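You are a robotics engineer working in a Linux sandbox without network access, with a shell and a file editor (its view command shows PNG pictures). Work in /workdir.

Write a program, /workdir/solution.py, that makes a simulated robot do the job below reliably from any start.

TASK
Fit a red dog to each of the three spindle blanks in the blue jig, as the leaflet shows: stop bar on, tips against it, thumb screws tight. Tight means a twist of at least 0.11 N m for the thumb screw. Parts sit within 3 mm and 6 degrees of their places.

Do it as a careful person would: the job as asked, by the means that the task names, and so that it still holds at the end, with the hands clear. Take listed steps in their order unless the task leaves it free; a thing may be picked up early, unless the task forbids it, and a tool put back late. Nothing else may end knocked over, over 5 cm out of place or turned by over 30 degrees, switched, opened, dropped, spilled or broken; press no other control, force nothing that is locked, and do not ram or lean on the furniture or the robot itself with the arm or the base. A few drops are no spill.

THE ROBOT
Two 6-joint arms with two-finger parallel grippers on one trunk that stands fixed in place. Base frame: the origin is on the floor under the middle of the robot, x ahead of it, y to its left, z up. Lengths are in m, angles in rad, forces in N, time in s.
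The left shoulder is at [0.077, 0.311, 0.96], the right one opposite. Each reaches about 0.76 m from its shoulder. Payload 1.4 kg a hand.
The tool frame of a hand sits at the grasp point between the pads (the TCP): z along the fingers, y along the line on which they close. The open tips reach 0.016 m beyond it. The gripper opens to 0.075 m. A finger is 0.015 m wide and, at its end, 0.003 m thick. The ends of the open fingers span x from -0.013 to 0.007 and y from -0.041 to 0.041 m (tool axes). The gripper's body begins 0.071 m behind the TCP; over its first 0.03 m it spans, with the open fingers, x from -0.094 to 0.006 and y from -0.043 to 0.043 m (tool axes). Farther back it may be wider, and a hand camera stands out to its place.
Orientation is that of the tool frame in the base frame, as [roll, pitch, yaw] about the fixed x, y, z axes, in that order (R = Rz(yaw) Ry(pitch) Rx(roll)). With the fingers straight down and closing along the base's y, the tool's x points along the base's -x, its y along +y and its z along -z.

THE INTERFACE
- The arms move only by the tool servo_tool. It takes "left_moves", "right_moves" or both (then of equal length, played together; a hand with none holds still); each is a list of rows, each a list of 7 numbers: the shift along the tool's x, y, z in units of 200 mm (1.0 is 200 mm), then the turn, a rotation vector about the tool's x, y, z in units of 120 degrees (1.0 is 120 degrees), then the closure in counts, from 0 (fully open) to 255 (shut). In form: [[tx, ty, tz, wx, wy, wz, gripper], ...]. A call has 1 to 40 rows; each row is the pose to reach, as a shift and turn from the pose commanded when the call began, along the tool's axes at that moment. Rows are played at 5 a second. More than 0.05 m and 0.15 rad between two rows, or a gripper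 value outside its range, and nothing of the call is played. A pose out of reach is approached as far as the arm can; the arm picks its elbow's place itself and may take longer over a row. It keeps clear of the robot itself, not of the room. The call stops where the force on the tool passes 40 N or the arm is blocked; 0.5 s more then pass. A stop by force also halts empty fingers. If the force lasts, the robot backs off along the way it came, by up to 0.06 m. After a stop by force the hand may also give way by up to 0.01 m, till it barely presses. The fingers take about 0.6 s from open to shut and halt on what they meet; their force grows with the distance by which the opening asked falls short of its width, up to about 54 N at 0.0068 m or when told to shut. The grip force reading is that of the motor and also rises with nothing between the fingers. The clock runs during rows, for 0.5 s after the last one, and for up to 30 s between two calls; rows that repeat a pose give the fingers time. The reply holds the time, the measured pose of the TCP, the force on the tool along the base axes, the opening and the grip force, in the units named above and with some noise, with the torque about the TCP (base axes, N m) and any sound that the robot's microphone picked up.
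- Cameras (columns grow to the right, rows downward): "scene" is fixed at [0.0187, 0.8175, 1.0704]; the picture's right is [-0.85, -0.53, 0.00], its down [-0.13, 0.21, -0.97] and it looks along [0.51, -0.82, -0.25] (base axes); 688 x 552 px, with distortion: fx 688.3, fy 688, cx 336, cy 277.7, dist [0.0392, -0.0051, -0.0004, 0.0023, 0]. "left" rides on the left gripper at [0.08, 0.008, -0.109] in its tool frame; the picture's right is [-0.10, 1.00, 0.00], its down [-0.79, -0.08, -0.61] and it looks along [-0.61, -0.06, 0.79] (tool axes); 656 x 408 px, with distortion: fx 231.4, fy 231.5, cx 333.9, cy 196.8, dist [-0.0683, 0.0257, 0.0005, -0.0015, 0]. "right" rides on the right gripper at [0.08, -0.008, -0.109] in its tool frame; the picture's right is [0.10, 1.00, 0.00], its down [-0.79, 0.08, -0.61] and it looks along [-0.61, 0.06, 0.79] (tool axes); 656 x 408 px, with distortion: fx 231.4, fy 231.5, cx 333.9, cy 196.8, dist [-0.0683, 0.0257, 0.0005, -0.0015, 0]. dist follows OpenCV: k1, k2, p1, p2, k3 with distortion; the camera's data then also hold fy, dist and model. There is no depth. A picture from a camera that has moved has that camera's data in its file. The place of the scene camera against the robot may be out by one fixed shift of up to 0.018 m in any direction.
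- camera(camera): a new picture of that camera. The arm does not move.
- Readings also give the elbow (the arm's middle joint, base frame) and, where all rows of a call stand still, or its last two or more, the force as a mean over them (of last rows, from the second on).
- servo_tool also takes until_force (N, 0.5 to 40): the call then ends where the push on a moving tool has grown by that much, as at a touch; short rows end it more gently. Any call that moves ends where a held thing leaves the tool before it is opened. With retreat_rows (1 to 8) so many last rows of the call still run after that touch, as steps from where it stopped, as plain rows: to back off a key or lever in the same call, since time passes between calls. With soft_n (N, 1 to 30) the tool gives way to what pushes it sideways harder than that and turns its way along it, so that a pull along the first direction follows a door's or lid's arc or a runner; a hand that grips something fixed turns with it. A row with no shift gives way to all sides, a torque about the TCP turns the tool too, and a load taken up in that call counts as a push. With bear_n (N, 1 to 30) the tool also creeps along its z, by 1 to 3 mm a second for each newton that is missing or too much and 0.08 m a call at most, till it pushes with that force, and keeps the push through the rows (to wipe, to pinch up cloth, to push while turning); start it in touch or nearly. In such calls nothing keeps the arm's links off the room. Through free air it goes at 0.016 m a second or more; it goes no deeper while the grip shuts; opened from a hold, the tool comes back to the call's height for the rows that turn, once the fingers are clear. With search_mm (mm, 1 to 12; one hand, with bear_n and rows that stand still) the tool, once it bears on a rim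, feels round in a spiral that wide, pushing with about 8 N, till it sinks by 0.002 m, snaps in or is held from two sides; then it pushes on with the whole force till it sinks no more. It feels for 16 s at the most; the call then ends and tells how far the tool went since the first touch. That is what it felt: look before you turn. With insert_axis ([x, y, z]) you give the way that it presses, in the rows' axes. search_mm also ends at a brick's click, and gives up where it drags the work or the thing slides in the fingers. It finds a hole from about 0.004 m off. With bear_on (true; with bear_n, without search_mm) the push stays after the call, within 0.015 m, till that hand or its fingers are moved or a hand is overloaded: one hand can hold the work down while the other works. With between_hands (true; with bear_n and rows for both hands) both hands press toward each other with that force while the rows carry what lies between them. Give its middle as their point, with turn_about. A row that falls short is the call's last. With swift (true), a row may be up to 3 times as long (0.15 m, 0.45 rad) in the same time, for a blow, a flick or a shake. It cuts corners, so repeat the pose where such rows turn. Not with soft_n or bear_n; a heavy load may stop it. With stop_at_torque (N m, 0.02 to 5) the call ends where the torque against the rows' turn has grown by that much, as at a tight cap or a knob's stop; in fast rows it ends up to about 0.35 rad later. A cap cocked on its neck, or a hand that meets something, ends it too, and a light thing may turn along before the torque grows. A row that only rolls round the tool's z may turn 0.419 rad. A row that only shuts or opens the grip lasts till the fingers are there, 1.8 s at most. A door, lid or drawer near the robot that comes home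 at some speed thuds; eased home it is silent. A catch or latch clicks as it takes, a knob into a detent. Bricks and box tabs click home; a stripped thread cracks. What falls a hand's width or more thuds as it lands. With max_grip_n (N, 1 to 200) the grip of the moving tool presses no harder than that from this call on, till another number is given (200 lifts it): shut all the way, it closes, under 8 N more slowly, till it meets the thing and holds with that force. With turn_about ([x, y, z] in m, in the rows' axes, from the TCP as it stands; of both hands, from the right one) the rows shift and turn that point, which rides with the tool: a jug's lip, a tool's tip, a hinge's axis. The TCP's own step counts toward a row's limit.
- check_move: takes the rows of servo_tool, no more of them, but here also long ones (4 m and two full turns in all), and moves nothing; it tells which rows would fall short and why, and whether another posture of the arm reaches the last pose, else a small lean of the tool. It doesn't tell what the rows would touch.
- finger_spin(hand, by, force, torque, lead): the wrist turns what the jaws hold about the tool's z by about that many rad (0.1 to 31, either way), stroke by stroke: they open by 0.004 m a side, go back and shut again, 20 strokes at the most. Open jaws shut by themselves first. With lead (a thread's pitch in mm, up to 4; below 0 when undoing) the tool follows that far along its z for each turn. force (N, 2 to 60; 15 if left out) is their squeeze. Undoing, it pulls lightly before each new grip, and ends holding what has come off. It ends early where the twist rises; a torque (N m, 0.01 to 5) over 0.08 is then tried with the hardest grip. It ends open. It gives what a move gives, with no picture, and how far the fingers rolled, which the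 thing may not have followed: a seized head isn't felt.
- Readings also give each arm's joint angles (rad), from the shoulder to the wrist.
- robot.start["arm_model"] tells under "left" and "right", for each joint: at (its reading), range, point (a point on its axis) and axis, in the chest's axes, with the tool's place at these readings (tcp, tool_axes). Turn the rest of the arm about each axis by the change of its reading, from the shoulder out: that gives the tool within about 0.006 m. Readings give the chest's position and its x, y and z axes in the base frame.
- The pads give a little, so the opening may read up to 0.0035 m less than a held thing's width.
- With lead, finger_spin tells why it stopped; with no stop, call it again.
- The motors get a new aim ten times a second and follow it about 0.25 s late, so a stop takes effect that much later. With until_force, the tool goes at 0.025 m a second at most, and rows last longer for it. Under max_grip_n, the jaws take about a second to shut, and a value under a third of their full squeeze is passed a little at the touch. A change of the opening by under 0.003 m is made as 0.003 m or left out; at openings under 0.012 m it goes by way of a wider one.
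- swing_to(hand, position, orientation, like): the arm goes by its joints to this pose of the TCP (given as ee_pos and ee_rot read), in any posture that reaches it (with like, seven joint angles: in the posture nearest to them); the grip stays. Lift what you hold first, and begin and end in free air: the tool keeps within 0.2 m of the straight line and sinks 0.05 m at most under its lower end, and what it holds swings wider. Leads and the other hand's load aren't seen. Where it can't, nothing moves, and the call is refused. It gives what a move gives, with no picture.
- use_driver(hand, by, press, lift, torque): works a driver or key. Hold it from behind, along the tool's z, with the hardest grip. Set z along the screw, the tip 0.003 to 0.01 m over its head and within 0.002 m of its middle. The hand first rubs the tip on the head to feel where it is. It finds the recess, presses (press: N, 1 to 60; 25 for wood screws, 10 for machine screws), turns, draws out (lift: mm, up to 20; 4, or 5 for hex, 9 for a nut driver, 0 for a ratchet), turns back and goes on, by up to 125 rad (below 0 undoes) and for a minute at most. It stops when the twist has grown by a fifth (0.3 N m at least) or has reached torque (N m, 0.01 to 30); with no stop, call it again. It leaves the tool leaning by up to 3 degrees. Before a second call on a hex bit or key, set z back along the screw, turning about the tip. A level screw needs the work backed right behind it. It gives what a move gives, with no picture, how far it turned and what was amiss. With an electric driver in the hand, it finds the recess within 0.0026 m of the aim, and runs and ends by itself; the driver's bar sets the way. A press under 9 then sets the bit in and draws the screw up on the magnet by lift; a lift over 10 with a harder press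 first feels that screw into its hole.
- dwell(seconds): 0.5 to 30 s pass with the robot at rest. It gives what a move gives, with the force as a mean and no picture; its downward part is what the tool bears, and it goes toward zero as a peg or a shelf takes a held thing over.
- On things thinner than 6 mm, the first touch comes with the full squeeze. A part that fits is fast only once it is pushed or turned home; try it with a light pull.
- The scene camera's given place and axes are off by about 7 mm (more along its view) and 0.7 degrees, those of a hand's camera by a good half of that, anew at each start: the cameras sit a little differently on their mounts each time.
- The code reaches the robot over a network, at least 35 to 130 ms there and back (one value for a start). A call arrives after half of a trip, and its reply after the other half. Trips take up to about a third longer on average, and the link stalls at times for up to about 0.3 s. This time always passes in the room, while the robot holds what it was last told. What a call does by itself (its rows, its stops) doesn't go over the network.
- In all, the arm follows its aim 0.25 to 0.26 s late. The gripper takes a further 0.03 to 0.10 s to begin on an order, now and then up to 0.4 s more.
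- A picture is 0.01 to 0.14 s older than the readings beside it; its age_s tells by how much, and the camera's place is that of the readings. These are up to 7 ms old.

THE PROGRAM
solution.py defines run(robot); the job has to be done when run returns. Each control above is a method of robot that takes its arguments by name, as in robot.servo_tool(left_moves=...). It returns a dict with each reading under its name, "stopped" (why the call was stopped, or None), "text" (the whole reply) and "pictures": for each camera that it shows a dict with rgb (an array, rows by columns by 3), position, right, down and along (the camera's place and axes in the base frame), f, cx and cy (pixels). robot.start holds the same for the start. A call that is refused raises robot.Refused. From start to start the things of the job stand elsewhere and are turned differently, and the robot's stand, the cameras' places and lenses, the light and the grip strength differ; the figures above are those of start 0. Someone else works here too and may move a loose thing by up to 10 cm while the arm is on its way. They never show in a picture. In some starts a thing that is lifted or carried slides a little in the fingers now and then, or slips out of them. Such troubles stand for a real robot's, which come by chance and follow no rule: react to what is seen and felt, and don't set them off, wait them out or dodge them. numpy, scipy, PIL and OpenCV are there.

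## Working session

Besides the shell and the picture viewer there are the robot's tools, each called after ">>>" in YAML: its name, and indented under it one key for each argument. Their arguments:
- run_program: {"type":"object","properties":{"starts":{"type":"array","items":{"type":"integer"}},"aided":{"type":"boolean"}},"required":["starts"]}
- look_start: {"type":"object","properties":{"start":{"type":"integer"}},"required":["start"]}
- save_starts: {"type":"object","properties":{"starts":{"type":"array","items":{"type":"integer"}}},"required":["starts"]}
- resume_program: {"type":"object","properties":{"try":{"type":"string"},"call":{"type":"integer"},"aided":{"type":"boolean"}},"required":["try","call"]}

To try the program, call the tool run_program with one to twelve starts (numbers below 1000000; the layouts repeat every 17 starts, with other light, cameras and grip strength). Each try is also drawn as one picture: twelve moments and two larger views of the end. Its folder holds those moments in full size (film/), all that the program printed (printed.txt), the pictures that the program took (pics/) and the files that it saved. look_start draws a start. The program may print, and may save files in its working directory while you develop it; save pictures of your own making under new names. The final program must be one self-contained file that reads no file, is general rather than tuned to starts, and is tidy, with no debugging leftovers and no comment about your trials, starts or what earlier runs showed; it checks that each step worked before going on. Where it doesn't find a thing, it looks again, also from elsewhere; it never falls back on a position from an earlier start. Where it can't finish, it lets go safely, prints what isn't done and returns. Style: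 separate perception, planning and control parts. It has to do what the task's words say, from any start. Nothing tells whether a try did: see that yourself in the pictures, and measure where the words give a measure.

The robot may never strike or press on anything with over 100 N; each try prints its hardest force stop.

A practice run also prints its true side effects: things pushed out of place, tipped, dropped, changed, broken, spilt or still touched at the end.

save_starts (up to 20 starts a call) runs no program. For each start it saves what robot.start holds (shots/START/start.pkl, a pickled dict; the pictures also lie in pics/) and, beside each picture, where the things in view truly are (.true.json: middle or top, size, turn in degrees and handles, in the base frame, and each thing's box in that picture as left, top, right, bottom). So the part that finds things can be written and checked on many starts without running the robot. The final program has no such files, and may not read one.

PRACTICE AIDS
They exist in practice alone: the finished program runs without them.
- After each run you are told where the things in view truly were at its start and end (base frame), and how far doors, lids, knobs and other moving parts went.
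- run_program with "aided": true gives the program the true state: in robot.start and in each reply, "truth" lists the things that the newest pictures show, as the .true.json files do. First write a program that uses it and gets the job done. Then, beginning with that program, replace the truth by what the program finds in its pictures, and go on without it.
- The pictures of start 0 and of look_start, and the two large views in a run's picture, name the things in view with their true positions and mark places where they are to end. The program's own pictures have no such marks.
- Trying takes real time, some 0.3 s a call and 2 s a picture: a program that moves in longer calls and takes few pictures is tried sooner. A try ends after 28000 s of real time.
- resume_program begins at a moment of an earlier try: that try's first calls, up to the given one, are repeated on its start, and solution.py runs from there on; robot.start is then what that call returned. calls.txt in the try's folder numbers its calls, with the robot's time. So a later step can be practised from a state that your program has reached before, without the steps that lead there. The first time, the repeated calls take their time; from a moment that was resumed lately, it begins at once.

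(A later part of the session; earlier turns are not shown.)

```bash
cd /workdir; cat src/70_cell.py src/75_handling.py
```

```text
# ======================================================================================
# Control: both arms among the things
# ======================================================================================

def patch(middle, half=0.08, height=0.05):
    """Points spread over a square above the table."""
    return grid(*[np.linspace(-half, half, 5)] * 2, [TABLE_TOP + height]) + np.r_[middle[:2], 0]


class Cell:
    """Moves the arms clear of everything, and keeps the scene up to date with their cameras."""

    def __init__(self, robot):
        self.link = Link(robot)
        self.arms = [Arm(self.link, side) for side in SIDES]
        self.scene = Scene()
        self.unseen = [Thing('unknown', np.eye(4))]

    @property
    def chains(self):
        return [arm.calibration.chain for arm in self.arms]

    def other(self, arm):
        return self.arms[arm is self.arms[0]]

    def mover(self, arm, extra=()):
        """An arm for the planner, which is to shun the other arm and some extra things."""
        other = self.other(arm)
        shunned = other.things() + list(extra) + ([other.held()] if other.load else [])
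        obstacles = self.scene.things + self.unseen + [FURNITURE]
        return Mover(arm.chain, arm.gap, obstacles, shunned, arm.load)

    def travel(self, arm, joints):
        """Takes an arm to a posture along a clear route."""
        route = self.mover(arm).route(arm.joints, joints)
        arm.follow(route[1:])

    def park(self, arm):
        arm.trim = np.eye(4)
        if np.abs(arm.joints - rest_joints(arm.chain)).max() > 0.15:
            self.travel(arm, rest_joints(arm.chain))

    def make_room(self, arm):
        """Parks the other arm; this one goes back first if it bars the way."""
        try:
            self.park(self.other(arm))
        except Setback:
            self.park(arm)
            self.park(self.other(arm))

    def shoot(self, arm):
        return arm.picture(self.other(arm).things())

    def point_camera(self, arm, probes, reach, eyes=(), keep_off=()):
        """Turns a camera on some points, from a side unlike those of some other eyes."""
        arm.trim = np.eye(4)
        for joints in viewpoints(self.mover(arm, keep_off), arm.calibration.mount, arm.joints,
                                 probes, reach, eyes):
            try:
                route = self.mover(arm).route(arm.joints, joints)
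            except Setback:
                continue
            arm.follow(route[1:])
            arm.play([arm.aim])
            return
        raise Setback('no viewpoint for the %s camera' % arm.side)

    def look(self, arm, probes, reach, earlier=()):
        """A picture of some points, from a side unlike those of some earlier shots."""
        self.point_camera(arm, probes, reach, [shot.eye for shot in earlier])
        return self.shoot(arm)

    def wanted(self):
        """How many parts of each kind have to be somewhere on the table."""
        held = [arm.load.kind for arm in self.arms if arm.load]
        return {name: kind.count - held.count(name) for name, kind in PARTS.items()}

    def take_in(self, arm, shot):
        """Looks for the fittings not yet found, and calibrates the cameras on those in view."""
        own = arm.calibration
        own.place(shot)
        for names in (('jig',), BOARDS):
            if names == ('jig',) or len(own.sightings) > 2:
                self.scene.find_fittings(names, shot)
            for fitting in self.scene.all(*names):
                spread = 0.012 if len(own.sightings) > 3 else 0.06
                sighting = self.scene.sight(shot, fitting, spread)
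                if sighting:
                    own.sightings.append(sighting)
                    calibrate([each.calibration for each in self.arms])
                    own.place(shot)

    def survey_with(self, arm):
        """Calibrates one arm and its camera while it looks over its side of the table.

        It looks at its fingers at three openings, for the jig until that is found, at the jig
        from three sides, and then over the rest of its side, again until a board is found there.
        """
        side, shots = np.array([1, arm.chain.sign]), []

        def look_at(middle, half, reach, earlier=()):
            shots.append(self.look(arm, patch(middle, half), reach, earlier))
            return shots[-1]

        for opening, spot in ((0.02, (0.5, 0.1)), (0.045, (0.55, 0.0)), (WIDE_OPEN, (0.5, 0.25))):
            arm.set_opening(opening)
            look_at(spot * side, 0.08, (0.3, 0.4), shots)
        arm.calibration.fit_mount(shots)
        for shot in list(shots):
            self.take_in(arm, shot)
        for spot in ((0.5, -0.15), (0.45, 0.0), (0.62, 0.15), (0.4, 0.3)):
            if not self.scene.one('jig'):
                self.take_in(arm, look_at(spot * side, 0.08, (0.25, 0.4), shots))
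        if not self.scene.one('jig'):
            raise Setback('the jig was not found')
        for _ in range(3):
            self.take_in(arm, look_at(self.scene.one('jig').middle, 0.06, (0.2, 0.3), shots[3:]))
        for spot in ((0.62, 0.25), (0.42, 0.38), (0.36, 0.12)):
            self.take_in(arm, look_at(spot * side, 0.08, (0.22, 0.35)))
        for spot in ((0.5, 0.2), (0.5, 0.35), (0.55, 0.1), (0.4, 0.25)):
            if not self.scene.one(BOARDS[arm.side == 'right']):
                self.take_in(arm, look_at(spot * side, 0.08, (0.22, 0.35), shots[6:]))
        self.park(arm)
        return shots

    def survey(self):
        """Calibrates both arms and finds the things; the topmost parts come last in the scene."""
        shots = [shot for arm in self.arms for shot in self.survey_with(arm)]
        for shot in shots:
            self.arms[SIDES.index(shot.side)].calibration.place(shot)
        self.scene.find_leaflet(shots)
        self.scene.update(shots, self.wanted())
        self.scene.things.sort(key=lambda thing: thing.middle[2])
        if self.scene.one('leaflet'):
            self.unseen = []
# ======================================================================================
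# Control: taking parts up, carrying them and setting them down
# ======================================================================================

# How well a part's pose is known after a close look, in the hand, and just after it was gripped.
INSPECTED = stiffness(1.5 * DEG, 1.2 * MM)
HELD = stiffness(2 * DEG, 2 * MM)
IN_JAWS = stiffness(np.array([3, 12, 3]) * DEG, np.array([2.5, 0.6, 2.5]) * MM)

LIFT = {'bar': 0.035, 'dog': 0.05, 'blank': 0.03, 'screw': 0.035}
HARDEST_GRIP = 200
LOOKING_GAP = 0.06
SEARCH_SPOTS = grid((0.3, 0.46, 0.62), np.arange(-0.45, 0.46, 0.18))


def probes_on(part):
    """A few dozen points of a part that a camera should see."""
    points = part.shape.points
    return carry(part.pose, points[::len(points) // 40])


class Handler(Cell):
    """Moves parts about the cell."""

    def __init__(self, robot):
        super().__init__(robot)
        self.last_seen = SEARCH_SPOTS.mean(0)
        self.random = np.random.default_rng(0)

    def look_twice(self, probes, reach):
        """Two pictures of some points, from different sides, by the nearer arm."""
        arm = min(self.arms, key=lambda arm: norm(arm.chain.base[:3, 3] - probes.mean(0)))
        self.make_room(arm)
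        arm.set_opening(LOOKING_GAP)
        first = self.look(arm, probes, reach)
        return [first, self.look(arm, probes, reach, [first])]

    def search(self, kind):
        """Looks over the table, outward from where a part was last seen, until none is missing."""
        spots = SEARCH_SPOTS + self.random.uniform(-0.03, 0.03, SEARCH_SPOTS.shape)
        for spot in [self.last_seen, *spots[np.argsort(norm(spots - self.last_seen, axis=1))]]:
            if len(self.scene.all(kind)) >= PARTS[kind].count:
                return
            self.scene.note('search', kind, spot)
            with contextlib.suppress(Setback):
                shots = self.look_twice(patch(spot, 0.07, 0.02), (0.18, 0.3))
                self.scene.update(shots, self.wanted())

    def inspect(self, part):
        """Looks closely at a loose part; gives it as it lies now."""
        self.last_seen, kind = part.middle[:2], part.kind
        shots = self.look_twice(probes_on(part), (0.13, 0.25))
        self.scene.register(shots)
        self.scene.things.remove(part)
        fit = self.scene.recognise(kind, part.pose[:3, 3], shots, [part.pose])
        part = self.scene.adopt(kind, fit)
        self.scene.update(shots, self.wanted())
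        if part not in self.scene.things:
            raise Setback('the %s is not where it was' % kind)
        return part

    def approach(self, arm, part, tool, opening, up):
        """Comes down to a tool pose at a part, steering by the camera; gives the pose aimed at."""
        self.make_room(arm)
        approach = inv(part.pose) @ tool
        arm.trim = np.eye(4)
        self.travel(arm, arm.joints_for(shift(HOVER * up) @ tool))
        arm.set_opening(opening)
        for height, move in ((0.4 * HOVER, arm.glide), (0, arm.settle)):
            shot = self.shoot(arm)
            self.scene.locate(shot)
            lost = self.scene.shows(shot, part) and not self.scene.track([shot], part, INSPECTED)
            if lost or norm((part.pose @ approach - tool)[:3, 3]) > 0.01:
                raise Setback('the %s is not where it was' % part.kind)
            arm.trim_by(shot)
            move(shift(height * up) @ part.pose @ approach)
        self.scene.note('approach', twist_between(part.pose @ approach, arm.pose))
        return part.pose @ approach

    def rake(self, arm, part, start, end):
        """Drags a part with the fingertips from where it cannot be gripped well."""
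        stroke = shift((end - start)[:3, 3])
        start = self.approach(arm, part, start, 0, Z)
        arm.glide(stroke @ start, stride=0.004, force=-2 * Z)
        self.scene.note('raked', twist_between(stroke @ start, arm.pose), arm.reading('force'))
        arm.relax()
        part.pose = stroke @ part.pose
        arm.glide(shift(HOVER * Z) @ arm.pose)

    def take(self, arm, part, transfer):
        """Grips a part and lifts it."""
        tool = self.approach(arm, part, transfer.tool, transfer.opening, way_out(transfer.tool))
        if norm((tool - arm.pose)[:3, 3]) > 0.012:
            raise Setback('the hand does not get to the %s' % part.kind)
        arm.set_opening(0, HARDEST_GRIP)
        self.scene.note('gap', arm.gap, transfer.width, twist_between(tool, arm.pose))
        if arm.is_empty or not -5.5 * MM < arm.gap - transfer.width < 2.5 * MM:
            arm.set_opening(max(transfer.opening, arm.gap + SIDE_ROOM))
            raise Setback('the jaws did not meet the %s as planned' % part.kind)
        self.scene.things.remove(part)
        miss = np.clip((inv(arm.pose) @ tool)[:3, 3], -4 * MM, 4 * MM)
        arm.load = part.at(shift(miss * [1, 0, 1]) @ inv(transfer.grip))
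        self.lift(arm)

    def lift(self, arm):
        """Lifts the load clear and sees how it is held; a blank is first drawn out of its dog."""
        part = arm.held()
        for dog in self.scene.all('dog') if part.kind == 'blank' else ():
            *aside, along = carry(inv(part.pose), dog.pose[:3, 3])
            draw = along + (BLANK_LENGTH / 2 + 12) * MM
            if norm(aside) < 5 * MM and 0 < draw < 0.04:
                arm.glide(shift(draw * part.pose[:3, 2]) @ arm.pose, stride=0.003)
        arm.glide(shift(LIFT[part.kind] * Z) @ arm.pose)
        self.check_hold(arm)

    def check_hold(self, arm):
        """Sees how the load lies in the jaws."""
        shot = self.shoot(arm)
        shot.pose, shot.bystanders = arm.calibration.finger_mount, []
        near = np.arange(-6, 7, 1.5) * MM
        poses = turn(Y, np.arange(-24, 25, 6) * DEG) @ arm.load.pose
        guesses = try_poses([shot], arm.load.kind, poses, grid(near, [0], near), [], 1)
        fits = [align([shot], [arm.load.at(pose)], [IN_JAWS], shot_weights=[FIXED])
                for pose in [arm.load.pose] + best_few(guesses, 3, 0.003, 8 * DEG)]
        fit = likeliest(fits, arm.load.pose)
        self.scene.note('hold', [(f.match[0].round(2), f.support[0]) for f in fits], twist_between(arm.load.pose, fit.poses[1]))
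        arm.load.pose = fit.poses[1]

    def way_in(self, arm, place):
        """The poses along which the arm can bring its load to a place, if it can."""
        hold = Grips(inv(arm.load.pose)[None], np.array([arm.gap]), np.zeros(1))
        return Deliveries(arm.chain, place, hold, self.scene.things + [FURNITURE], True).best(0)

    def bring(self, arm, way):
        """Carries the load to the start of its way in."""
        self.make_room(arm)
        arm.trim = np.eye(4)
        self.travel(arm, arm.joints_for(way[0] @ inv(arm.load.pose)))

    def watch(self, arm, way):
        """Has the other camera watch the load on its way in, if it can."""
        helper, tools = self.other(arm), way @ inv(arm.load.pose)
        keep_off = [thing for tool in (tools[1], shift(HOVER * Z) @ tools[0])
                    for thing in arm_things(arm.chain, arm.chain.joints(tool), arm.gap)]
        probes, own_eye = probes_on(arm.load.at(way[1])), (tools[1] @ arm.calibration.mount)[:3, 3]
        if arm.load.kind == 'screw':
            probes = probes[probes[:, 2] < way[1, 2, 3] - HEAD_HEIGHT * MM]
        helper.set_opening(LOOKING_GAP)
        for reach in ((0.12, 0.36), (0.3, 0.48)):
            with contextlib.suppress(Setback):
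                self.point_camera(helper, probes, reach, [own_eye], keep_off)
                return

    def both_shots(self, arm):
        """Pictures of both cameras, the arm's own first, placed by the jig."""
        shots = [self.shoot(arm), self.shoot(self.other(arm))]
        for shot in shots:
            self.scene.locate(shot, [arm.held()] if arm.load else [])
        return shots

    def observe(self, arm, pressing=False):
        """Measures the load against the jig, and steers by that unless pressing bends the hand."""
        shots, trim = self.both_shots(arm), arm.trim
        arm.trim_by(shots[0])
        shots[1].bystanders, part = arm.things(), arm.held()
        slipped = arm.pose @ turn(Y, np.arange(-20, 21, 4) * DEG) @ arm.load.pose
        if not self.scene.track(shots, part, HELD, slipped):
            raise Setback('the %s is not in the hand as expected' % part.kind)
        if pressing:
            arm.trim = trim
        else:
            arm.load.pose = inv(arm.pose) @ part.pose
        return part.pose

    def move_load(self, arm, *poses, stride=0.004, force=0.0):
        """Moves the load, rather than the tool, from pose to pose."""
        arm.glide(*(pose @ inv(arm.load.pose) for pose in poses), stride=stride, force=force)

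    def let_go(self, arm):
        """Opens the jaws a little and draws them off the part; gives the part."""
        part = arm.held()
        self.scene.things.append(part)
        self.last_seen, arm.load = part.middle[:2], None
        arm.set_opening(arm.gap + SIDE_ROOM + MM)
        arm.glide(shift(HOVER * way_out(arm.pose)) @ arm.pose)
        return part

    def set_aside(self, arm, places=()):
        """Lays the load on the table: at the first of some places that it can reach, or anyhow."""
        anyhow = upright_releases(arm.chain, arm.load, self.scene.things)
        for place in itertools.chain(places, anyhow):
            way = self.way_in(arm, place)
            if way is not None:
                self.bring(arm, way)
                tool = way[-1] @ inv(arm.load.pose)
                sunk = TABLE_TOP - skin_of(hand_things(tool, arm.gap))[:, 2].min()
                arm.glide(shift(max(sunk, 0) * Z) @ tool, stride=0.004, force=-Z)
                arm.relax()
                self.let_go(arm).pose = way[-1]
                return
        raise Setback('the %s cannot be laid down' % arm.load.kind)

    def withdraw(self, arm):
        """Gets a hand out from among the things, and takes stock of what it holds."""
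        arm.resume_control()
        if arm.load and arm.is_empty:
            self.last_seen, arm.load = arm.pose[:2, 3], None
        if arm.gap < 0.03 and not arm.load and arm.reading('grip_force') > 5:
            arm.set_opening(arm.gap + SIDE_ROOM)
        for _ in range(3):
            if distances(carry(arm.pose, self.mover(arm).points), self.scene.things + [FURNITURE],
                         HOVER).min() > 0.015:
                break
            if arm.load:
                self.lift(arm)
            else:
                arm.glide(shift(HOVER * way_out(arm.pose)) @ arm.pose)
        if arm.load:
            self.check_hold(arm)
```

```bash
cd /workdir; cat src/80_fitting.py src/60_control.py
```

```text
# ======================================================================================
# Control: fitting the parts into the jig
# ======================================================================================

LEAN = 7 * DEG  # of a part whose tip feels for a hole
DOG_TIP = -DOG_TAIL * MM * Z
TIP_GAP = 1.2 * MM  # the most that may be measured between the bar and a tip that touches it
IN_THREAD = stiffness(1 * DEG, np.array([0.4, 0.4, 2]) * MM)

# Grips (N) and twists (N m) for the screws. A twist counts from the reading of a screw that runs
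# freely, which is the joints' friction; the tight one leaves a margin over the 0.11 N m asked for.
LIGHT_GRIP, FIRM_GRIP, GRIP_STEP = 8, 27, 9
SEATED_TWIST, TIGHT_TWIST = 0.06, 0.16


def raised(pose, height):
    """A pose some mm higher."""
    return shift(height * MM * Z) @ pose


class Fitter(Handler):
    """Seats held parts, pushes the blanks home and tightens the screws.

    Each seat method begins at the start of a way in, with the other camera on it, and ends ready
    to let go.
    """

    def seat_bar(self, arm, way):
        """Lowers the bar over the chamfered pins."""
        entry, bias = raised(way[-1], PIN_TOP - PIN_BLOCK_TOP), np.zeros(3)
        wiggle = [1.5 * sway - 3 * Z for sway in (0 * X, X, Y, -X, -Y, X, Y, -X, -Y, 0 * X)]
        for _ in range(5):
            self.move_load(arm, raised(entry, 18), shift(bias) @ raised(entry, 10))
            self.observe(arm)
            self.move_load(arm, shift(bias) @ raised(entry, -4), stride=0.003)
            arm.push(wiggle, entry[:3, 3])
            miss = self.observe(arm, pressing=True)[:3, 3] - entry[:3, 3]
            self.scene.note('bar miss', miss * 1e3)
            if miss[2] < -3.5 * MM:
                self.move_load(arm, raised(way[-1], -1), force=-2 * Z)
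                arm.relax()
                return
            arm.relax()
            bias[:2] -= 0.3 * miss[:2]
        raise Setback('the bar does not go on the pins')

    def feel_in(self, arm, entry, tip, directions, short, snug):
        """Lands a tip leaning, short of a hole, and drags it on until its low edge has dropped in.

        entry is the part's pose with the tip in the hole's mouth. There is one try for each of
        the directions of the drag; snug is how far off the middle a tip that is in may be.
        """
        mouth = carry(entry, tip)
        for direction in directions:
            leaning = swivel(entry, mouth, LEAN * np.cross(Z, direction))
            leaning = shift(-short * direction) @ leaning
            self.move_load(arm, raised(leaning, 20), raised(leaning, 11))
            self.observe(arm)
            self.move_load(arm, raised(leaning, -1.5), stride=0.003)
            arm.push([drag * direction - 2 * Z for drag in (0, 1, 1.5, 2, 2.5, 3, 3.5, 3.5)],
                     carry(arm.held().pose, tip))
            miss = carry(self.observe(arm, pressing=True), tip) - mouth
            self.scene.note('tip miss', miss * 1e3, direction, list(arm.joints.round(2)))
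            depth, aside = -miss[2], norm(miss[:2])
            if depth > 0.8 * MM and aside < (6 * MM if depth > 3 * MM else snug + 0.4 * depth):
                return
            arm.relax()
        raise Setback('the %s does not find its hole' % arm.load.kind)

    def seat_dog(self, arm, way):
        """Feels the dog's tail into a corner of its slot and lowers it."""
        entry = raised(way[-1], SLOT_TOP - BORE_HEIGHT + DOG_TAIL)
        corners = unit(grid((-1, 1), (-1, 1), [0])) @ self.scene.one('jig').pose[:3, :3].T
        inward = sorted(corners, key=lambda corner: corner @ (entry - arm.chain.base)[:3, 3])
        self.feel_in(arm, entry, DOG_TIP, inward[:2] * 2, 3 * MM, 1.3 * MM)
        self.move_load(arm, raised(entry, -5), raised(way[-1], -1), stride=0.003, force=-2.5 * Z)
        self.scene.note('dog down', twist_between(way[-1], arm.held().pose), arm.reading('force'))
        arm.relax()

    def seat_blank(self, arm, way):
        """Lays the blank in its notches and slides it through the dog."""
        laid, ahead = way[-2], -way[-1][:3, 2]
        self.move_load(arm, raised(laid, 20), raised(laid, 11))
        self.observe(arm)
        self.move_load(arm, raised(laid, -1), stride=0.003, force=-Z)
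        self.move_load(arm, way[-1], stride=0.002, force=2 * ahead - 2 * Z)
        for push in (3, 4, 5, 5):
            self.scene.note('slid', twist_between(way[-1], arm.held().pose), arm.reading('force'))
            if (arm.held().pose - way[-1])[:3, 3] @ ahead > -5 * MM:
                arm.relax()
                return
            arm.push([push * ahead - Z] * 3, arm.pose[:3, 3])
        raise Setback('the blank does not slide through the dog')

    def is_home(self, blank, slot):
        """Sees whether the tip of a blank is against the bar."""
        home = blank_pose(self.scene.one('jig'), slot, 0)
        shots = self.look_twice(probes_on(blank.at(home)), (0.13, 0.25))
        short = self.scene.gauge_along(shots, blank, home, np.arange(-2, 20, 0.25) * MM)
        self.scene.note('short', short)
        if short < TIP_GAP:
            blank.pose = home
        return short < TIP_GAP

    def push_home(self, blank, slot):
        """Pushes a blank by its collar until the tip is against the bar."""
        home = blank_pose(self.scene.one('jig'), slot, 0)
        obstacles = self.scene.others(blank) + [FURNITURE]
        arm, path, _ = min(((arm, *plan_push(arm.calibration.chain, home, obstacles))
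                            for arm in self.arms), key=lambda plan: plan[2])
        if path is None:
            raise Setback('there is no way to push the blank')
        hover, behind, touch = path
        for overtravel in (10, 16, 22):
            self.make_room(arm)
            arm.set_opening(0, LIGHT_GRIP)
            arm.trim = np.eye(4)
            self.travel(arm, arm.joints_for(hover))
            shot = self.shoot(arm)
            self.scene.locate(shot)
            arm.trim_by(shot)
            arm.glide(behind)
            arm.glide(shift(-overtravel * MM * home[:3, 2]) @ touch, stride=0.003)
            self.scene.note('pushed', twist_between(touch, arm.pose), arm.reading('force'))
            arm.glide(behind, hover)
            if self.is_home(blank, slot):
                return
        raise Setback('the blank does not come up to the bar')

    def seat_screw(self, arm, way):
        """Stands the screw in the mouth of the threaded hole."""
        entry = raised(way[-1], SCREW_START)
        inward = unit((arm.chain.base - entry)[:3, 3] * [1, 1, 0])
        directions = turn(Z, np.array([0, 0, 40, -40, 0]) * DEG)[:, :3, :3] @ inward
        self.feel_in(arm, entry, SCREW_TIP * MM * Z, directions, 1.5 * MM, 0.9 * MM)
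        self.move_load(arm, raised(entry, -3), way[-1], stride=0.003, force=-2.5 * Z)
        arm.relax()

    def gauge(self, arm, screw, dog):
        """How deep a screw stands in its dog, in mm; the hand steers by the same picture."""
        shot = self.shoot(arm)
        self.scene.locate(shot)
        arm.trim_by(shot)
        if not self.scene.track([shot], screw, IN_THREAD):
            raise Setback('the screw is not seen in its dog')
        depth = screw_depth(dog, screw.pose)
        screw.pose = screw_pose(dog, depth)
        return depth

    def stroke(self, arm, path, grip, limit=np.inf):
        """Turns a screw along a path and goes back open; gives the twist.

        The stroke ends early where two readings in a row pass a limit.
        """
        arm.set_opening(0, grip)
        twists, done = [], 1
        for leg in np.array_split(path[1:], max(len(path) // 4, 2) if limit < np.inf else 1):
            arm.follow(leg, force=-1.5 * Z)
            twists, done = twists[-1:] + [arm.reading('moment')[2]], done + len(leg)
            if len(twists) == 2 and min(twists) > limit:
                break
        self.scene.note('stroke', grip, done, arm.gap, twists, arm.reading('force'))
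        arm.relax()
        arm.set_opening(TURNING_GAP)
        arm.follow(path[:done][::-1])
        return min(twists)

    def straddle(self, screw, dog):
        """Brings open jaws down around a screw's head; gives the arm and its stroke."""
        obstacles = self.scene.others(screw) + [FURNITURE]
        arm, grips, merit = max(((arm, *plan_strokes(arm.calibration.chain, dog, obstacles))
                                 for arm in self.arms), key=lambda plan: plan[2])
        self.scene.note('strokes', arm.side, merit, len(grips))
        if not merit:
            raise Setback('there is no way to turn the screw')
        self.make_room(arm)
        arm.set_opening(TURNING_GAP)
        arm.trim = np.eye(4)
        self.travel(arm, arm.joints_for(raised(screw.pose @ grips[0], 28)))
        for height in (12, 0):
            self.gauge(arm, screw, dog)
            arm.glide(raised(screw.pose @ grips[0], height))
        return arm, grips

    def tighten(self, screw, dog):
        """Runs a screw in with a light grip, which slips at the seat, then with ever firmer ones.

        It is tight once it is seen to be down on the blank and is felt to bear the twist.
        """
        screw.pose = screw_pose(dog, screw_depth(dog, screw.pose))
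        arm, grips = self.straddle(screw, dog)
        depths, twists, grip = [screw_depth(dog, screw.pose)], [0.0], LIGHT_GRIP
        for _ in range(45):
            path, running = arm.joints_for(screw.pose @ grips), np.median(twists)
            firm = grip > LIGHT_GRIP
            twist = self.stroke(arm, path, grip, running + TIGHT_TWIST if firm else np.inf)
            twists += [] if firm else [twist]
            depths.append(self.gauge(arm, screw, dog))
            self.scene.note('depth', depths[-1])
            near_seat = depths[-1] > SCREW_END - 1.5
            if firm and near_seat and twist > running + TIGHT_TWIST:
                arm.glide(shift(HOVER * way_out(arm.pose)) @ arm.pose)
                return
            if near_seat and twist > running + SEATED_TWIST:
                grip = max(grip + GRIP_STEP, FIRM_GRIP)
            elif not (firm and near_seat):
                stalled = len(depths) > 3 and depths[-1] < depths[-4] + 0.3
                grip = FIRM_GRIP if stalled else LIGHT_GRIP
        raise Setback('the screw does not come tight')
# ======================================================================================
# Control: one arm
# ======================================================================================

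# For each joint: its play, how far it trails its aim while it turns, and its stiffness (N m/rad).
BACKLASH = np.array([2.0, 1.2, 0.6, 0.4, 1.0, 0.5]) / 1000
JOINT_LAG = np.array([2.0, 12.5, 7.0, 6.5, 5.5, 3.7]) / 1000 + BACKLASH
JOINT_STIFFNESS = np.array([80, 80, 80, 10, 10, 10])
ROW_LIMIT, ROW_STRIDE, ROW_SWING = 40, 0.046, 0.138
WEIGHTS = {'bar': 1.3, 'dog': 0.6, 'blank': 0.65, 'screw': 0.35}  # in N


class Link:
    """The robot and its newest readings."""

    def __init__(self, robot):
        self.robot, self.reply = robot, robot.start

    def order(self, control, **arguments):
        try:
            self.reply = getattr(self.robot, control)(**arguments)
        except self.robot.Refused as refusal:
            raise Setback('the robot refused: %s' % refusal) from None


class Arm:
    """Moves one arm along true joint angles, making up for its offsets and its friction.

    aim holds the joint angles last commanded, and senses the ways in which the joints last turned.
    trim is the local correction that a picture gave; load is the held part, in the tool frame.
    """

    def __init__(self, link, side):
        self.link, self.side = link, side
        mount = inv(read_pose(link.reply, side)) @ picture_pose(link.reply['pictures'][side])
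        self.calibration = Calibration(side, mount)
        self.ideal = self.calibration.ideal
        self.senses = np.zeros(6)
        self.aim, self.opening, self.adrift = self.readings, WIDE_OPEN, True
        self.trim = np.eye(4)
        self.load = None

    def reading(self, name):
        return np.asarray(self.link.reply[self.side + '_' + name], float)

    @property
    def chain(self):
        return self.calibration.chain.moved(self.trim)

    @property
    def readings(self):
        """The motors' angles less the backlash, in the senses in which they last turned."""
        return self.ideal.joints(read_pose(self.link.reply, self.side)) - BACKLASH * self.senses

    @property
    def joints(self):
        """The true joint angles, as far as the calibration tells."""
        readings = self.readings
        return readings + self.calibration.errors(readings)

    @property
    def pose(self):
        return self.chain.tool(self.joints)

    @property
    def gap(self):
        return float(self.reading('finger_gap'))

    @property
    def is_empty(self):
        return self.gap < 1.5 * MM

    def held(self):
        """The load, where it is now."""
        return self.load.at(self.pose @ self.load.pose)

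    def things(self):
        return arm_things(self.chain, self.joints, self.gap)

    def readings_at(self, joints):
        """What the motors would read at some true joint angles."""
        return joints - self.calibration.errors(joints - self.chain.offsets)

    def trim_by(self, shot):
        """Takes a registered picture's word for where the hand is."""
        joints = shot.readings + self.calibration.errors(shot.readings)
        reckoned = self.calibration.chain.tool(joints) @ self.calibration.finger_mount
        self.trim = shot.pose @ inv(reckoned)

    def resume_control(self):
        """Aims the arm at where it is, so that its aim is known again."""
        pose = read_pose(self.link.reply, self.side)
        self.aim, self.adrift = self.ideal.joints(pose), True
        with contextlib.suppress(Setback):
            self.link.order('swing_to', hand=self.side, position=pose[:3, 3].tolist(),
                            orientation=self.reading('ee_rot').tolist())
            self.adrift = bool(self.link.reply['stopped'])

    def rows_to(self, aims):
        """The rows of servo_tool that lead from the present aim through some others."""
        moves = twist_between(np.eye(4), inv(self.ideal.tool(self.aim)) @ self.ideal.tool(aims))
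        closure = round(255 * (1 - float(self.opening) / WIDE_OPEN))
        return [[*(move[3:] / 0.2).tolist(), *(move[:3] / (120 * DEG)).tolist(), closure]
                for move in moves]

    def play(self, aims, **options):
        """Sends joint aims, one to a row; gives the reason if they were not all played."""
        steps = np.concatenate([resample(self.ideal, pair, ROW_STRIDE, ROW_SWING)[1:]
                                for pair in zip([self.aim, *aims], aims)])
        for first in range(0, len(steps), ROW_LIMIT):
            batch = steps[first:first + ROW_LIMIT]
            self.link.order('servo_tool', **{self.side + '_moves': self.rows_to(batch)}, **options)
            self.aim, reply = batch[-1], self.link.reply
            if reply['stopped'] or 'out of reach' in reply['text']:
                self.resume_control()
                return reply['stopped'] or 'out of reach'
        return None

    def force_lead(self, joints, force=0.0, lever=np.zeros(3)):
        """How far the aim must lead the soft joints to bear the load and push at a lever's end."""
        force = np.ones(3) * force
        wrench = np.concatenate([np.cross(lever, force), force], -1)
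        wrench[..., 5] += WEIGHTS[self.load.kind] if self.load else 0.0
        return (self.chain.jacobian(joints) @ wrench[..., None])[..., 0] / JOINT_STIFFNESS

    def leading(self, path, force):
        """Aims that lead the joints along a path, which begins where they are, against friction."""
        wanted = self.readings_at(path)
        pushes = self.force_lead(path, force)
        lead = np.clip(self.aim - wanted[0] - pushes[0], -JOINT_LAG, JOINT_LAG)
        anchor, aims = wanted[0], []
        for joints, push in zip(wanted[1:], pushes[1:]):
            moving = np.abs(joints - anchor) > 0.0005
            self.senses = np.where(moving, np.sign(joints - anchor), self.senses)
            lead = np.where(moving, self.senses * JOINT_LAG, lead)
            anchor = np.where(moving, joints, anchor)
            aims.append(anchor + lead + push)
        return aims

    def obey(self, aims):
        """Plays joint aims, and makes sure that the arm was not stopped and still has its load."""
        reason = self.play(aims)
        if reason:
            raise Setback('the %s arm was stopped (%s)' % (self.side, reason))
        if self.load and self.is_empty:
            raise Setback('the %s has slipped out of the hand' % self.load.kind)

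    def follow(self, *legs, stride=0.035, force=0.0):
        """Goes through lists of joint waypoints, and comes to rest after each."""
        if self.adrift:
            self.resume_control()
        path, swing = [self.joints], min(12 * stride, 0.12)
        for waypoints in legs:
            path += [*resample(self.chain, [path[-1], *waypoints], stride, swing)[1:]]
            path += path[-1:]
        self.obey(self.leading(np.array(path), force))

    def joints_for(self, poses):
        joints = self.chain.joints(poses)
        if self.chain.room(np.atleast_2d(joints)).min() < -0.1:
            raise Setback('out of the %s arm\'s reach' % self.side)
        return joints

    def glide(self, *poses, stride=0.006, force=0.0):
        """Goes from tool pose to tool pose in straight lines, pushing with a force."""
        legs = [self.joints_for(straight(*ends)[1:]) for ends in zip((self.pose, *poses), poses)]
        self.follow(*legs, stride=stride, force=force)

    def settle(self, pose):
        """Goes to a tool pose in free air, and again while friction leaves the hand off it."""
        for _ in range(6):
            self.glide(pose)
            self.relax()
            if norm((self.pose - pose)[:3, 3]) < 1.5 * MM:
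                return

    def relax(self):
        """Stops pushing."""
        self.play([self.readings + self.force_lead(self.joints)] * 2)

    def push(self, forces, point):
        """Pushes from where the hand is with each of some forces in turn, at a point."""
        bearing = self.force_lead(self.joints)
        leads = self.force_lead(self.joints, np.array(forces), point - self.pose[:3, 3]) - bearing
        aims = self.readings + bearing + leads + JOINT_LAG * np.tanh(leads / JOINT_LAG)
        self.senses = np.where(np.abs(leads[-1]) > JOINT_LAG, np.sign(leads[-1]), self.senses)
        self.obey(aims)

    def picture(self, bystanders):
        """A shot of the hand's camera, placed by the readings."""
        picture = self.link.robot.camera(camera=self.side)['pictures'][self.side]
        readings = self.ideal.joints(picture_pose(picture) @ inv(self.calibration.given_mount))
        shot = Shot(picture, self.side, readings - BACKLASH * self.senses, self.gap, bystanders)
        self.calibration.place(shot)
        shot.pose = self.trim @ shot.pose
        return shot

    def set_opening(self, opening, force=None):
        """Opens or shuts the jaws; a force limits their squeeze from now on."""
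        self.opening = min(opening, WIDE_OPEN)
        rows = 3 + int(abs(opening - self.gap) / 0.025)
        self.play([self.aim] * rows, **({'max_grip_n': force} if force else {}))
```

```bash
cd /workdir; cat dev/dv.py; cat dev/near.py; cat dev/ed.py; cat build.py; ls runs/042_start49 | head -80
```

```text
import subprocess, os; os.environ.get("NOBUILD") or subprocess.run(["python3","/workdir/build.py"],stdout=subprocess.DEVNULL)
exec(compile(open('/workdir/dev/lib.py').read(),'/workdir/dev/lib.py','exec'))
exec(compile(open('/workdir/dev/hooks.py').read(),'/workdir/dev/hooks.py','exec'))
exec(compile(open('/workdir/dev/off.py').read(),'/workdir/dev/off.py','exec'))
"""near.py RUN CALL [before] [after]: montage of the pictures around a call"""
import sys,glob,os,cv2,numpy as np
run,call=sys.argv[1],int(sys.argv[2]); b=int(sys.argv[3]) if len(sys.argv)>3 else 4; a=int(sys.argv[4]) if len(sys.argv)>4 else 2
cams=[int(l.split()[0]) for l in open('runs/%s/calls.txt'%run) if l.split()[-1]=='camera']
fs=sorted((f for f in glob.glob('runs/%s/pics/*.png'%run) if not os.path.basename(f).startswith('000')),key=lambda f:int(os.path.basename(f).split('_')[0]))
k=sum(c<=call for c in cams); ims=[]
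for c,f in list(zip(cams,fs))[max(k-b,0):k+a]:
    i=(255*(cv2.imread(f)/255.)**.75).astype('uint8'); cv2.putText(i,'call %d %s'%(c,os.path.basename(f)),(5,20),0,0.6,(0,255,255),2); ims.append(i)
if len(ims)%2: ims.append(0*ims[0])
cv2.imwrite('/tmp/a.png',np.vstack([np.hstack(ims[i:i+2]) for i in range(0,len(ims),2)])); print(len(cams),len(fs))
def edit(p, *pairs):
    p = '/workdir/' + p
    s=open(p).read()
    for a,b in pairs:
        assert s.count(a)==1, (p,a,s.count(a))
        s=s.replace(a,b)
    open(p,'w').write(s)
"""dev: concatenates src/*.py; `build.py NAME` appends dev/NAME.py and the dev hooks; `final` strips the notes"""
import glob, sys, os, re
os.chdir('/workdir')
def source():
    return '\n\n\n'.join(open(f).read().strip('\n') for f in sorted(glob.glob('src/[0-9]*.py')))+'\n'
if __name__=='__main__':
    text=source(); open('dev/lib.py','w').write(text)
    if len(sys.argv)>1:
        if sys.argv[1]!='final':
            text+='\n\n'+open('dev/hooks.py').read()+'\n\n'+open('dev/%s.py'%sys.argv[1]).read()
        else:
            text=re.sub(r'(?m)^ +(self\.(scene\.)?note|checkpoint)\(.*\n','',text)
        open('solution.py','w').write(text)
    print(len(text.splitlines()),'lines')
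calls.txt
ck_1014_setback.pkl
ck_1067_setback.pkl
ck_1084_setback.pkl
ck_108_stop_bar.pkl
ck_1094_setback.pkl
ck_1104_setback.pkl
ck_1107_end.pkl
ck_149_far_dog.pkl
ck_184_middle_dog.pkl
ck_229_near_dog.pkl
ck_285_far_blank.pkl
ck_330_middle_blank.pkl
ck_385_near_blank.pkl
ck_392_far_tip.pkl
ck_617_far_thumb_screw.pkl
ck_624_middle_tip.pkl
ck_64_finding_the_things.pkl
ck_815_middle_thumb_screw.pkl
ck_832_setback.pkl
ck_842_setback.pkl
ck_852_setback.pkl
ck_869_setback.pkl
ck_886_setback.pkl
ck_927_setback.pkl
ck_938_setback.pkl
ck_948_setback.pkl
ck_958_setback.pkl
ck_968_setback.pkl
film
film.png
moves.txt
notes.txt
pics
printed.txt
recognise_064_0.pkl
recognise_064_1.pkl
recognise_064_2.pkl
recognise_064_3.pkl
recognise_064_4.pkl
recognise_064_5.pkl
recognise_064_6.pkl
recognise_071_7.pkl
recognise_1006_44.pkl
recognise_1006_45.pkl
recognise_1006_46.pkl
recognise_1014_47.pkl
recognise_1024_48.pkl
recognise_1031_49.pkl
recognise_1059_50.pkl
recognise_1067_51.pkl
recognise_1067_52.pkl
recognise_1077_53.pkl
recognise_1084_54.pkl
recognise_1084_55.pkl
recognise_1084_56.pkl
recognise_1094_57.pkl
recognise_1094_58.pkl
recognise_1104_59.pkl
recognise_1104_60.pkl
recognise_116_8.pkl
recognise_157_9.pkl
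recognise_192_10.pkl
recognise_237_11.pkl
recognise_292_12.pkl
recognise_337_13.pkl
recognise_400_14.pkl
recognise_632_15.pkl
recognise_829_16.pkl
recognise_842_17.pkl
recognise_842_18.pkl
recognise_852_19.pkl
recognise_852_20.pkl
recognise_862_21.pkl
recognise_869_22.pkl
recognise_869_23.pkl
recognise_879_24.pkl
recognise_886_25.pkl
recognise_910_26.pkl
recognise_917_27.pkl
```

```bash
cd /workdir; grep -n "" runs/042_start49/notes.txt | awk -F: '{print}' | cut -c1-260 | sed -n '/short/,$p' | grep -v locate | head -120
```

```text
55:#285 short -0.001
56:checkpoint 285 far_blank clock 537.0 cpu 131
57:#292 adopt blank 0.8147 421 [ 571.  -315.8  770.4] rpy [   0.4   89.9 -110.7]
58:#292 plan right 0.3326 True [ 4.7  0.  -8.2] rpy [180. -72. 180.] (-0.02 1.01 1.17 0.77 1.31 -1.21)
59:#299 approach rot [ 0.11 -0.36 -0.21] mm [ 0.12 -0.48  0.81]
60:#300 gap 0.0071 0.008 rot [ 0.16 -0.27 -0.17] mm [-0.07 -0.37  0.72]
61:#302 hold ((0.89 143) (0.91 144) (0.83 138) (0.82 144)) rot [ 0.02 -0.19  0.05] mm [ 0.16 -0.19 -0.72]
62:#311 slid rot [ 0.62 -0.33  0.56] mm [-1.19  5.47 -0.27] [-0.9 -1.5  1. ]
63:#316 confirm blank True rot [ 0.18 -0.    0.14] mm [ 0.08  4.24 -0.17]
64:#322 pushed rot [-1.26 -0.06 -0.46] mm [-0.83  0.97  0.68] [-2.3 -2.   0.9]
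65:#330 short -0.0005
66:checkpoint 330 middle_blank clock 627.8 cpu 148
67:#337 adopt blank 0.8462 429 [ 617.5 -333.1  769.7] rpy [-175.3   89.9   73.9]
68:#337 plan right 0.4541 True [ 4.8  0.  -8.7] rpy [180. -78. 180.] (0 1.07 1.11 0.62 1.48 -1.22)
69:#354 approach rot [ 0.03 -0.15 -0.05] mm [-0.42  0.43  1.85]
70:#355 gap 0.0069 0.008 rot [ 0.03 -0.15  0.  ] mm [-0.32  0.43  1.85]
71:#357 hold ((0.83 143) (0.76 140) (0.78 143) (0.74 141)) rot [0.04 1.93 0.17] mm [ 0.37  0.02 -5.12]
72:#366 slid rot [ 0.67 -0.13 -0.09] mm [-0.98  3.51 -0.39] [-1.8 -2.2  0.3]
73:#371 confirm blank True rot [ 0.06 -0.    0.07] mm [-0.06  2.1   0.  ]
74:#377 pushed rot [-0.83  0.25 -0.59] mm [-0.78  1.39  0.76] [-1.2 -2.2  0.2]
75:#385 short 0.0005
76:checkpoint 385 near_blank clock 731.6 cpu 167
77:#392 short 0.00025
78:checkpoint 392 far_tip clock 745.2 cpu 171
79:#400 adopt screw 0.8252 349 [391.3 273.2 761.8] rpy [-4.5 45.6 -0.1]
80:#400 plan left 0.5417 True [-3.9  0.   3.2] rpy [180.  48. 180.] (0.02 0.64 1.91 0.55 1.44 0)
81:#411 approach rot [ 0.04 -0.07  0.25] mm [0.16 1.14 0.23]
82:#412 gap 0.0206 0.022 rot [0.44 0.03 0.29] mm [-0.33  2.53  0.39]
83:#414 hold ((0.88 122) (0.87 126) (0.87 121) (0.89 123)) rot [ 0.37 -0.55 -0.44] mm [ 0.5   0.22 -1.07]
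84:#425 tip miss [ 2.05 -0.62  0.54] [-0.86  0.51  0.  ] (0.47 0.91 1.33 0.01 1.21 -0.33)
85:#433 tip miss [-0.14  0.77 -5.44] [-0.86  0.51  0.  ] (0.47 0.92 1.33 0.01 1.22 -0.33)
86:#439 confirm screw True rot [ 0.26 -0.88 -0.  ] mm [ 0.38 -0.63 -0.3 ]
87:#439 strokes right 9.905 16
88:#448 stroke 8 16 0.0214 (0.04) [0.7 0.  1.4]
89:#452 depth 7.178
90:#454 stroke 8 16 0.021 (0) [-0.5 -0.6  1.7]
91:#458 depth 7.407
92:#460 stroke 8 16 0.0211 (0) [1.1 1.6 3.1]
93:#464 depth 7.579
94:#466 stroke 8 16 0.0211 (0.03) [-1.8 -0.8  1. ]
95:#470 depth 7.851
96:#472 stroke 8 16 0.0211 (0.01) [0.9 0.7 3.6]
97:#476 depth 8.097
98:#478 stroke 8 16 0.0213 (0.04) [-1.1 -2.4  0.9]
99:#482 depth 8.338
100:#484 stroke 8 16 0.0213 (0.04) [-2.  -1.9  1.4]
101:#488 depth 8.609
102:#490 stroke 8 16 0.0211 (0.04) [-0.2 -2.7  1.8]
103:#494 depth 8.706
104:#496 stroke 8 16 0.0211 (0.04) [-1.6 -2.4  0.8]
105:#500 depth 9.076
106:#502 stroke 8 16 0.021 (0.01) [ 0.2 -1.   2.4]
107:#506 depth 9.089
108:#508 stroke 8 16 0.0211 (0.07) [-1.3 -1.9  0.8]
109:#512 depth 9.611
110:#514 stroke 8 16 0.0211 (0.05) [-1.9 -2.5  1.3]
111:#518 depth 9.51
112:#520 stroke 8 16 0.0211 (0.03) [-0.5 -1.4  0.1]
113:#524 depth 9.989
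114:#526 stroke 8 16 0.0211 (0.07) [-1.  -1.5  1.2]
115:#530 depth 10.11
116:#532 stroke 8 16 0.0211 (0.06) [1.4 0.5 2.8]
117:#536 depth 12.14
118:#538 stroke 8 16 0.0211 (0.05) [-2.6 -1.6  1.3]
119:#542 depth 11.27
120:#544 stroke 8 16 0.0213 (0.02) [1.1 0.1 0.5]
121:#548 depth 11.09
122:#550 stroke 8 16 0.0211 (0.07) [ 0.1 -0.3  1.9]
123:#554 depth 11.19
124:#559 stroke 27 16 0.0209 (0.1 0.03) [-1.4 -2.2  0.9]
125:#563 depth 11.54
126:#568 stroke 27 16 0.0209 (0.03 0.05) [-1.7 -1.7  2.2]
127:#572 depth 11.79
128:#577 stroke 27 16 0.0209 (0.05 0.09) [-1.5 -1.9  0.5]
129:#581 depth 12.2
130:#586 stroke 27 16 0.0209 (0.06 0.04) [-1.6 -3.   1.4]
131:#590 depth 12.45
132:#595 stroke 27 16 0.0209 (0.05 0.03) [-0.5  0.4  2.5]
133:#599 depth 12.61
134:#604 stroke 27 16 0.0209 (0.04 0.05) [-1.7 -0.9  2.3]
135:#608 depth 12.8
136:#612 stroke 27 13 0.021 (0.33 0.28) [-1.3 -2.3  2.4]
137:#616 depth 12.9
138:checkpoint 617 far_thumb_screw clock 1163.0 cpu 194
139:#624 short 0
140:checkpoint 624 middle_tip clock 1178.5 cpu 199
141:#632 adopt screw 0.7325 369 [370.6 150.2 751.1] rpy [  8.4  89.2 119.6]
142:#632 plan left 1.957 True [8.4 0.  3.5] rpy [180. -60. 180.] (0.35 0.47 2.29 0.05 1.2 -0.77)
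143:#649 approach rot [0.13 0.34 0.42] mm [-1.35  1.84  0.21]
144:#650 gap 0.0207 0.022 rot [0.11 0.22 0.36] mm [-0.36  1.84  0.31]
145:#652 hold ((0.96 55) (0.72 40) (0.96 55) (0.81 59)) rot [ 0.03 -1.69  0.06] mm [-0.48  0.03 -0.25]
146:#663 tip miss [-1.6  -1.38  0.01] [-0.83  0.55  0.  ] (0.28 1.18 1.15 0.4 0.44 1.95)
147:#671 tip miss [-1.2  -0.16 -0.14] [-0.83  0.55  0.  ] (0.28 1.17 1.17 0.38 0.45 1.96)
148:#679 tip miss [ 0.11  2.83 -6.93] [-0.99 -0.11  0.  ] (0.29 1.15 1.16 0.45 0.54 1.94)
149:#685 confirm screw True rot [ 2.66 -0.56  0.  ] mm [-0.18  0.06 -0.49]
150:#685 strokes right 14.16 21
151:#694 stroke 8 21 0.0211 (0.04) [-1.  -0.8 -0.2]
152:#698 depth 6.946
153:#700 stroke 8 21 0.0211 (0.03) [-1.6 -2.6  1.6]
154:#704 depth 7.357
155:#706 stroke 8 21 0.0211 (0.07) [-3.3 -3.2  0.4]
156:#710 depth 7.692
157:#712 stroke 8 21 0.0211 (0.05) [-0.2 -1.2  1.1]
158:#716 depth 8.174
159:#718 stroke 8 21 0.0213 (0.03) [ 0.2 -1.2 -0.6]
160:#722 depth 8.423
161:#724 stroke 8 21 0.0211 (0.04) [-2.5 -2.3  1.1]
162:#728 depth 8.733
163:#730 stroke 8 21 0.0213 (0.01) [-0.1 -1.8  0.4]
164:#734 depth 8.857
165:#736 stroke 8 21 0.0211 (0.06) [-0.1 -0.1  1.5]
166:#740 depth 9.276
167:#742 stroke 8 21 0.0211 (0.04) [ 0.  -0.7  1.9]
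168:#746 depth 9.498
169:#748 stroke 8 21 0.0211 (0.04) [-1.2 -1.6  0.2]
170:#752 depth 9.926
171:#754 stroke 8 21 0.0211 (0.02) [-0.8 -1.2  1.2]
172:#758 depth 10.17
173:#760 stroke 8 21 0.0213 (0.03) [-0.1 -2.2  1.7]
174:#764 depth 10.58
```

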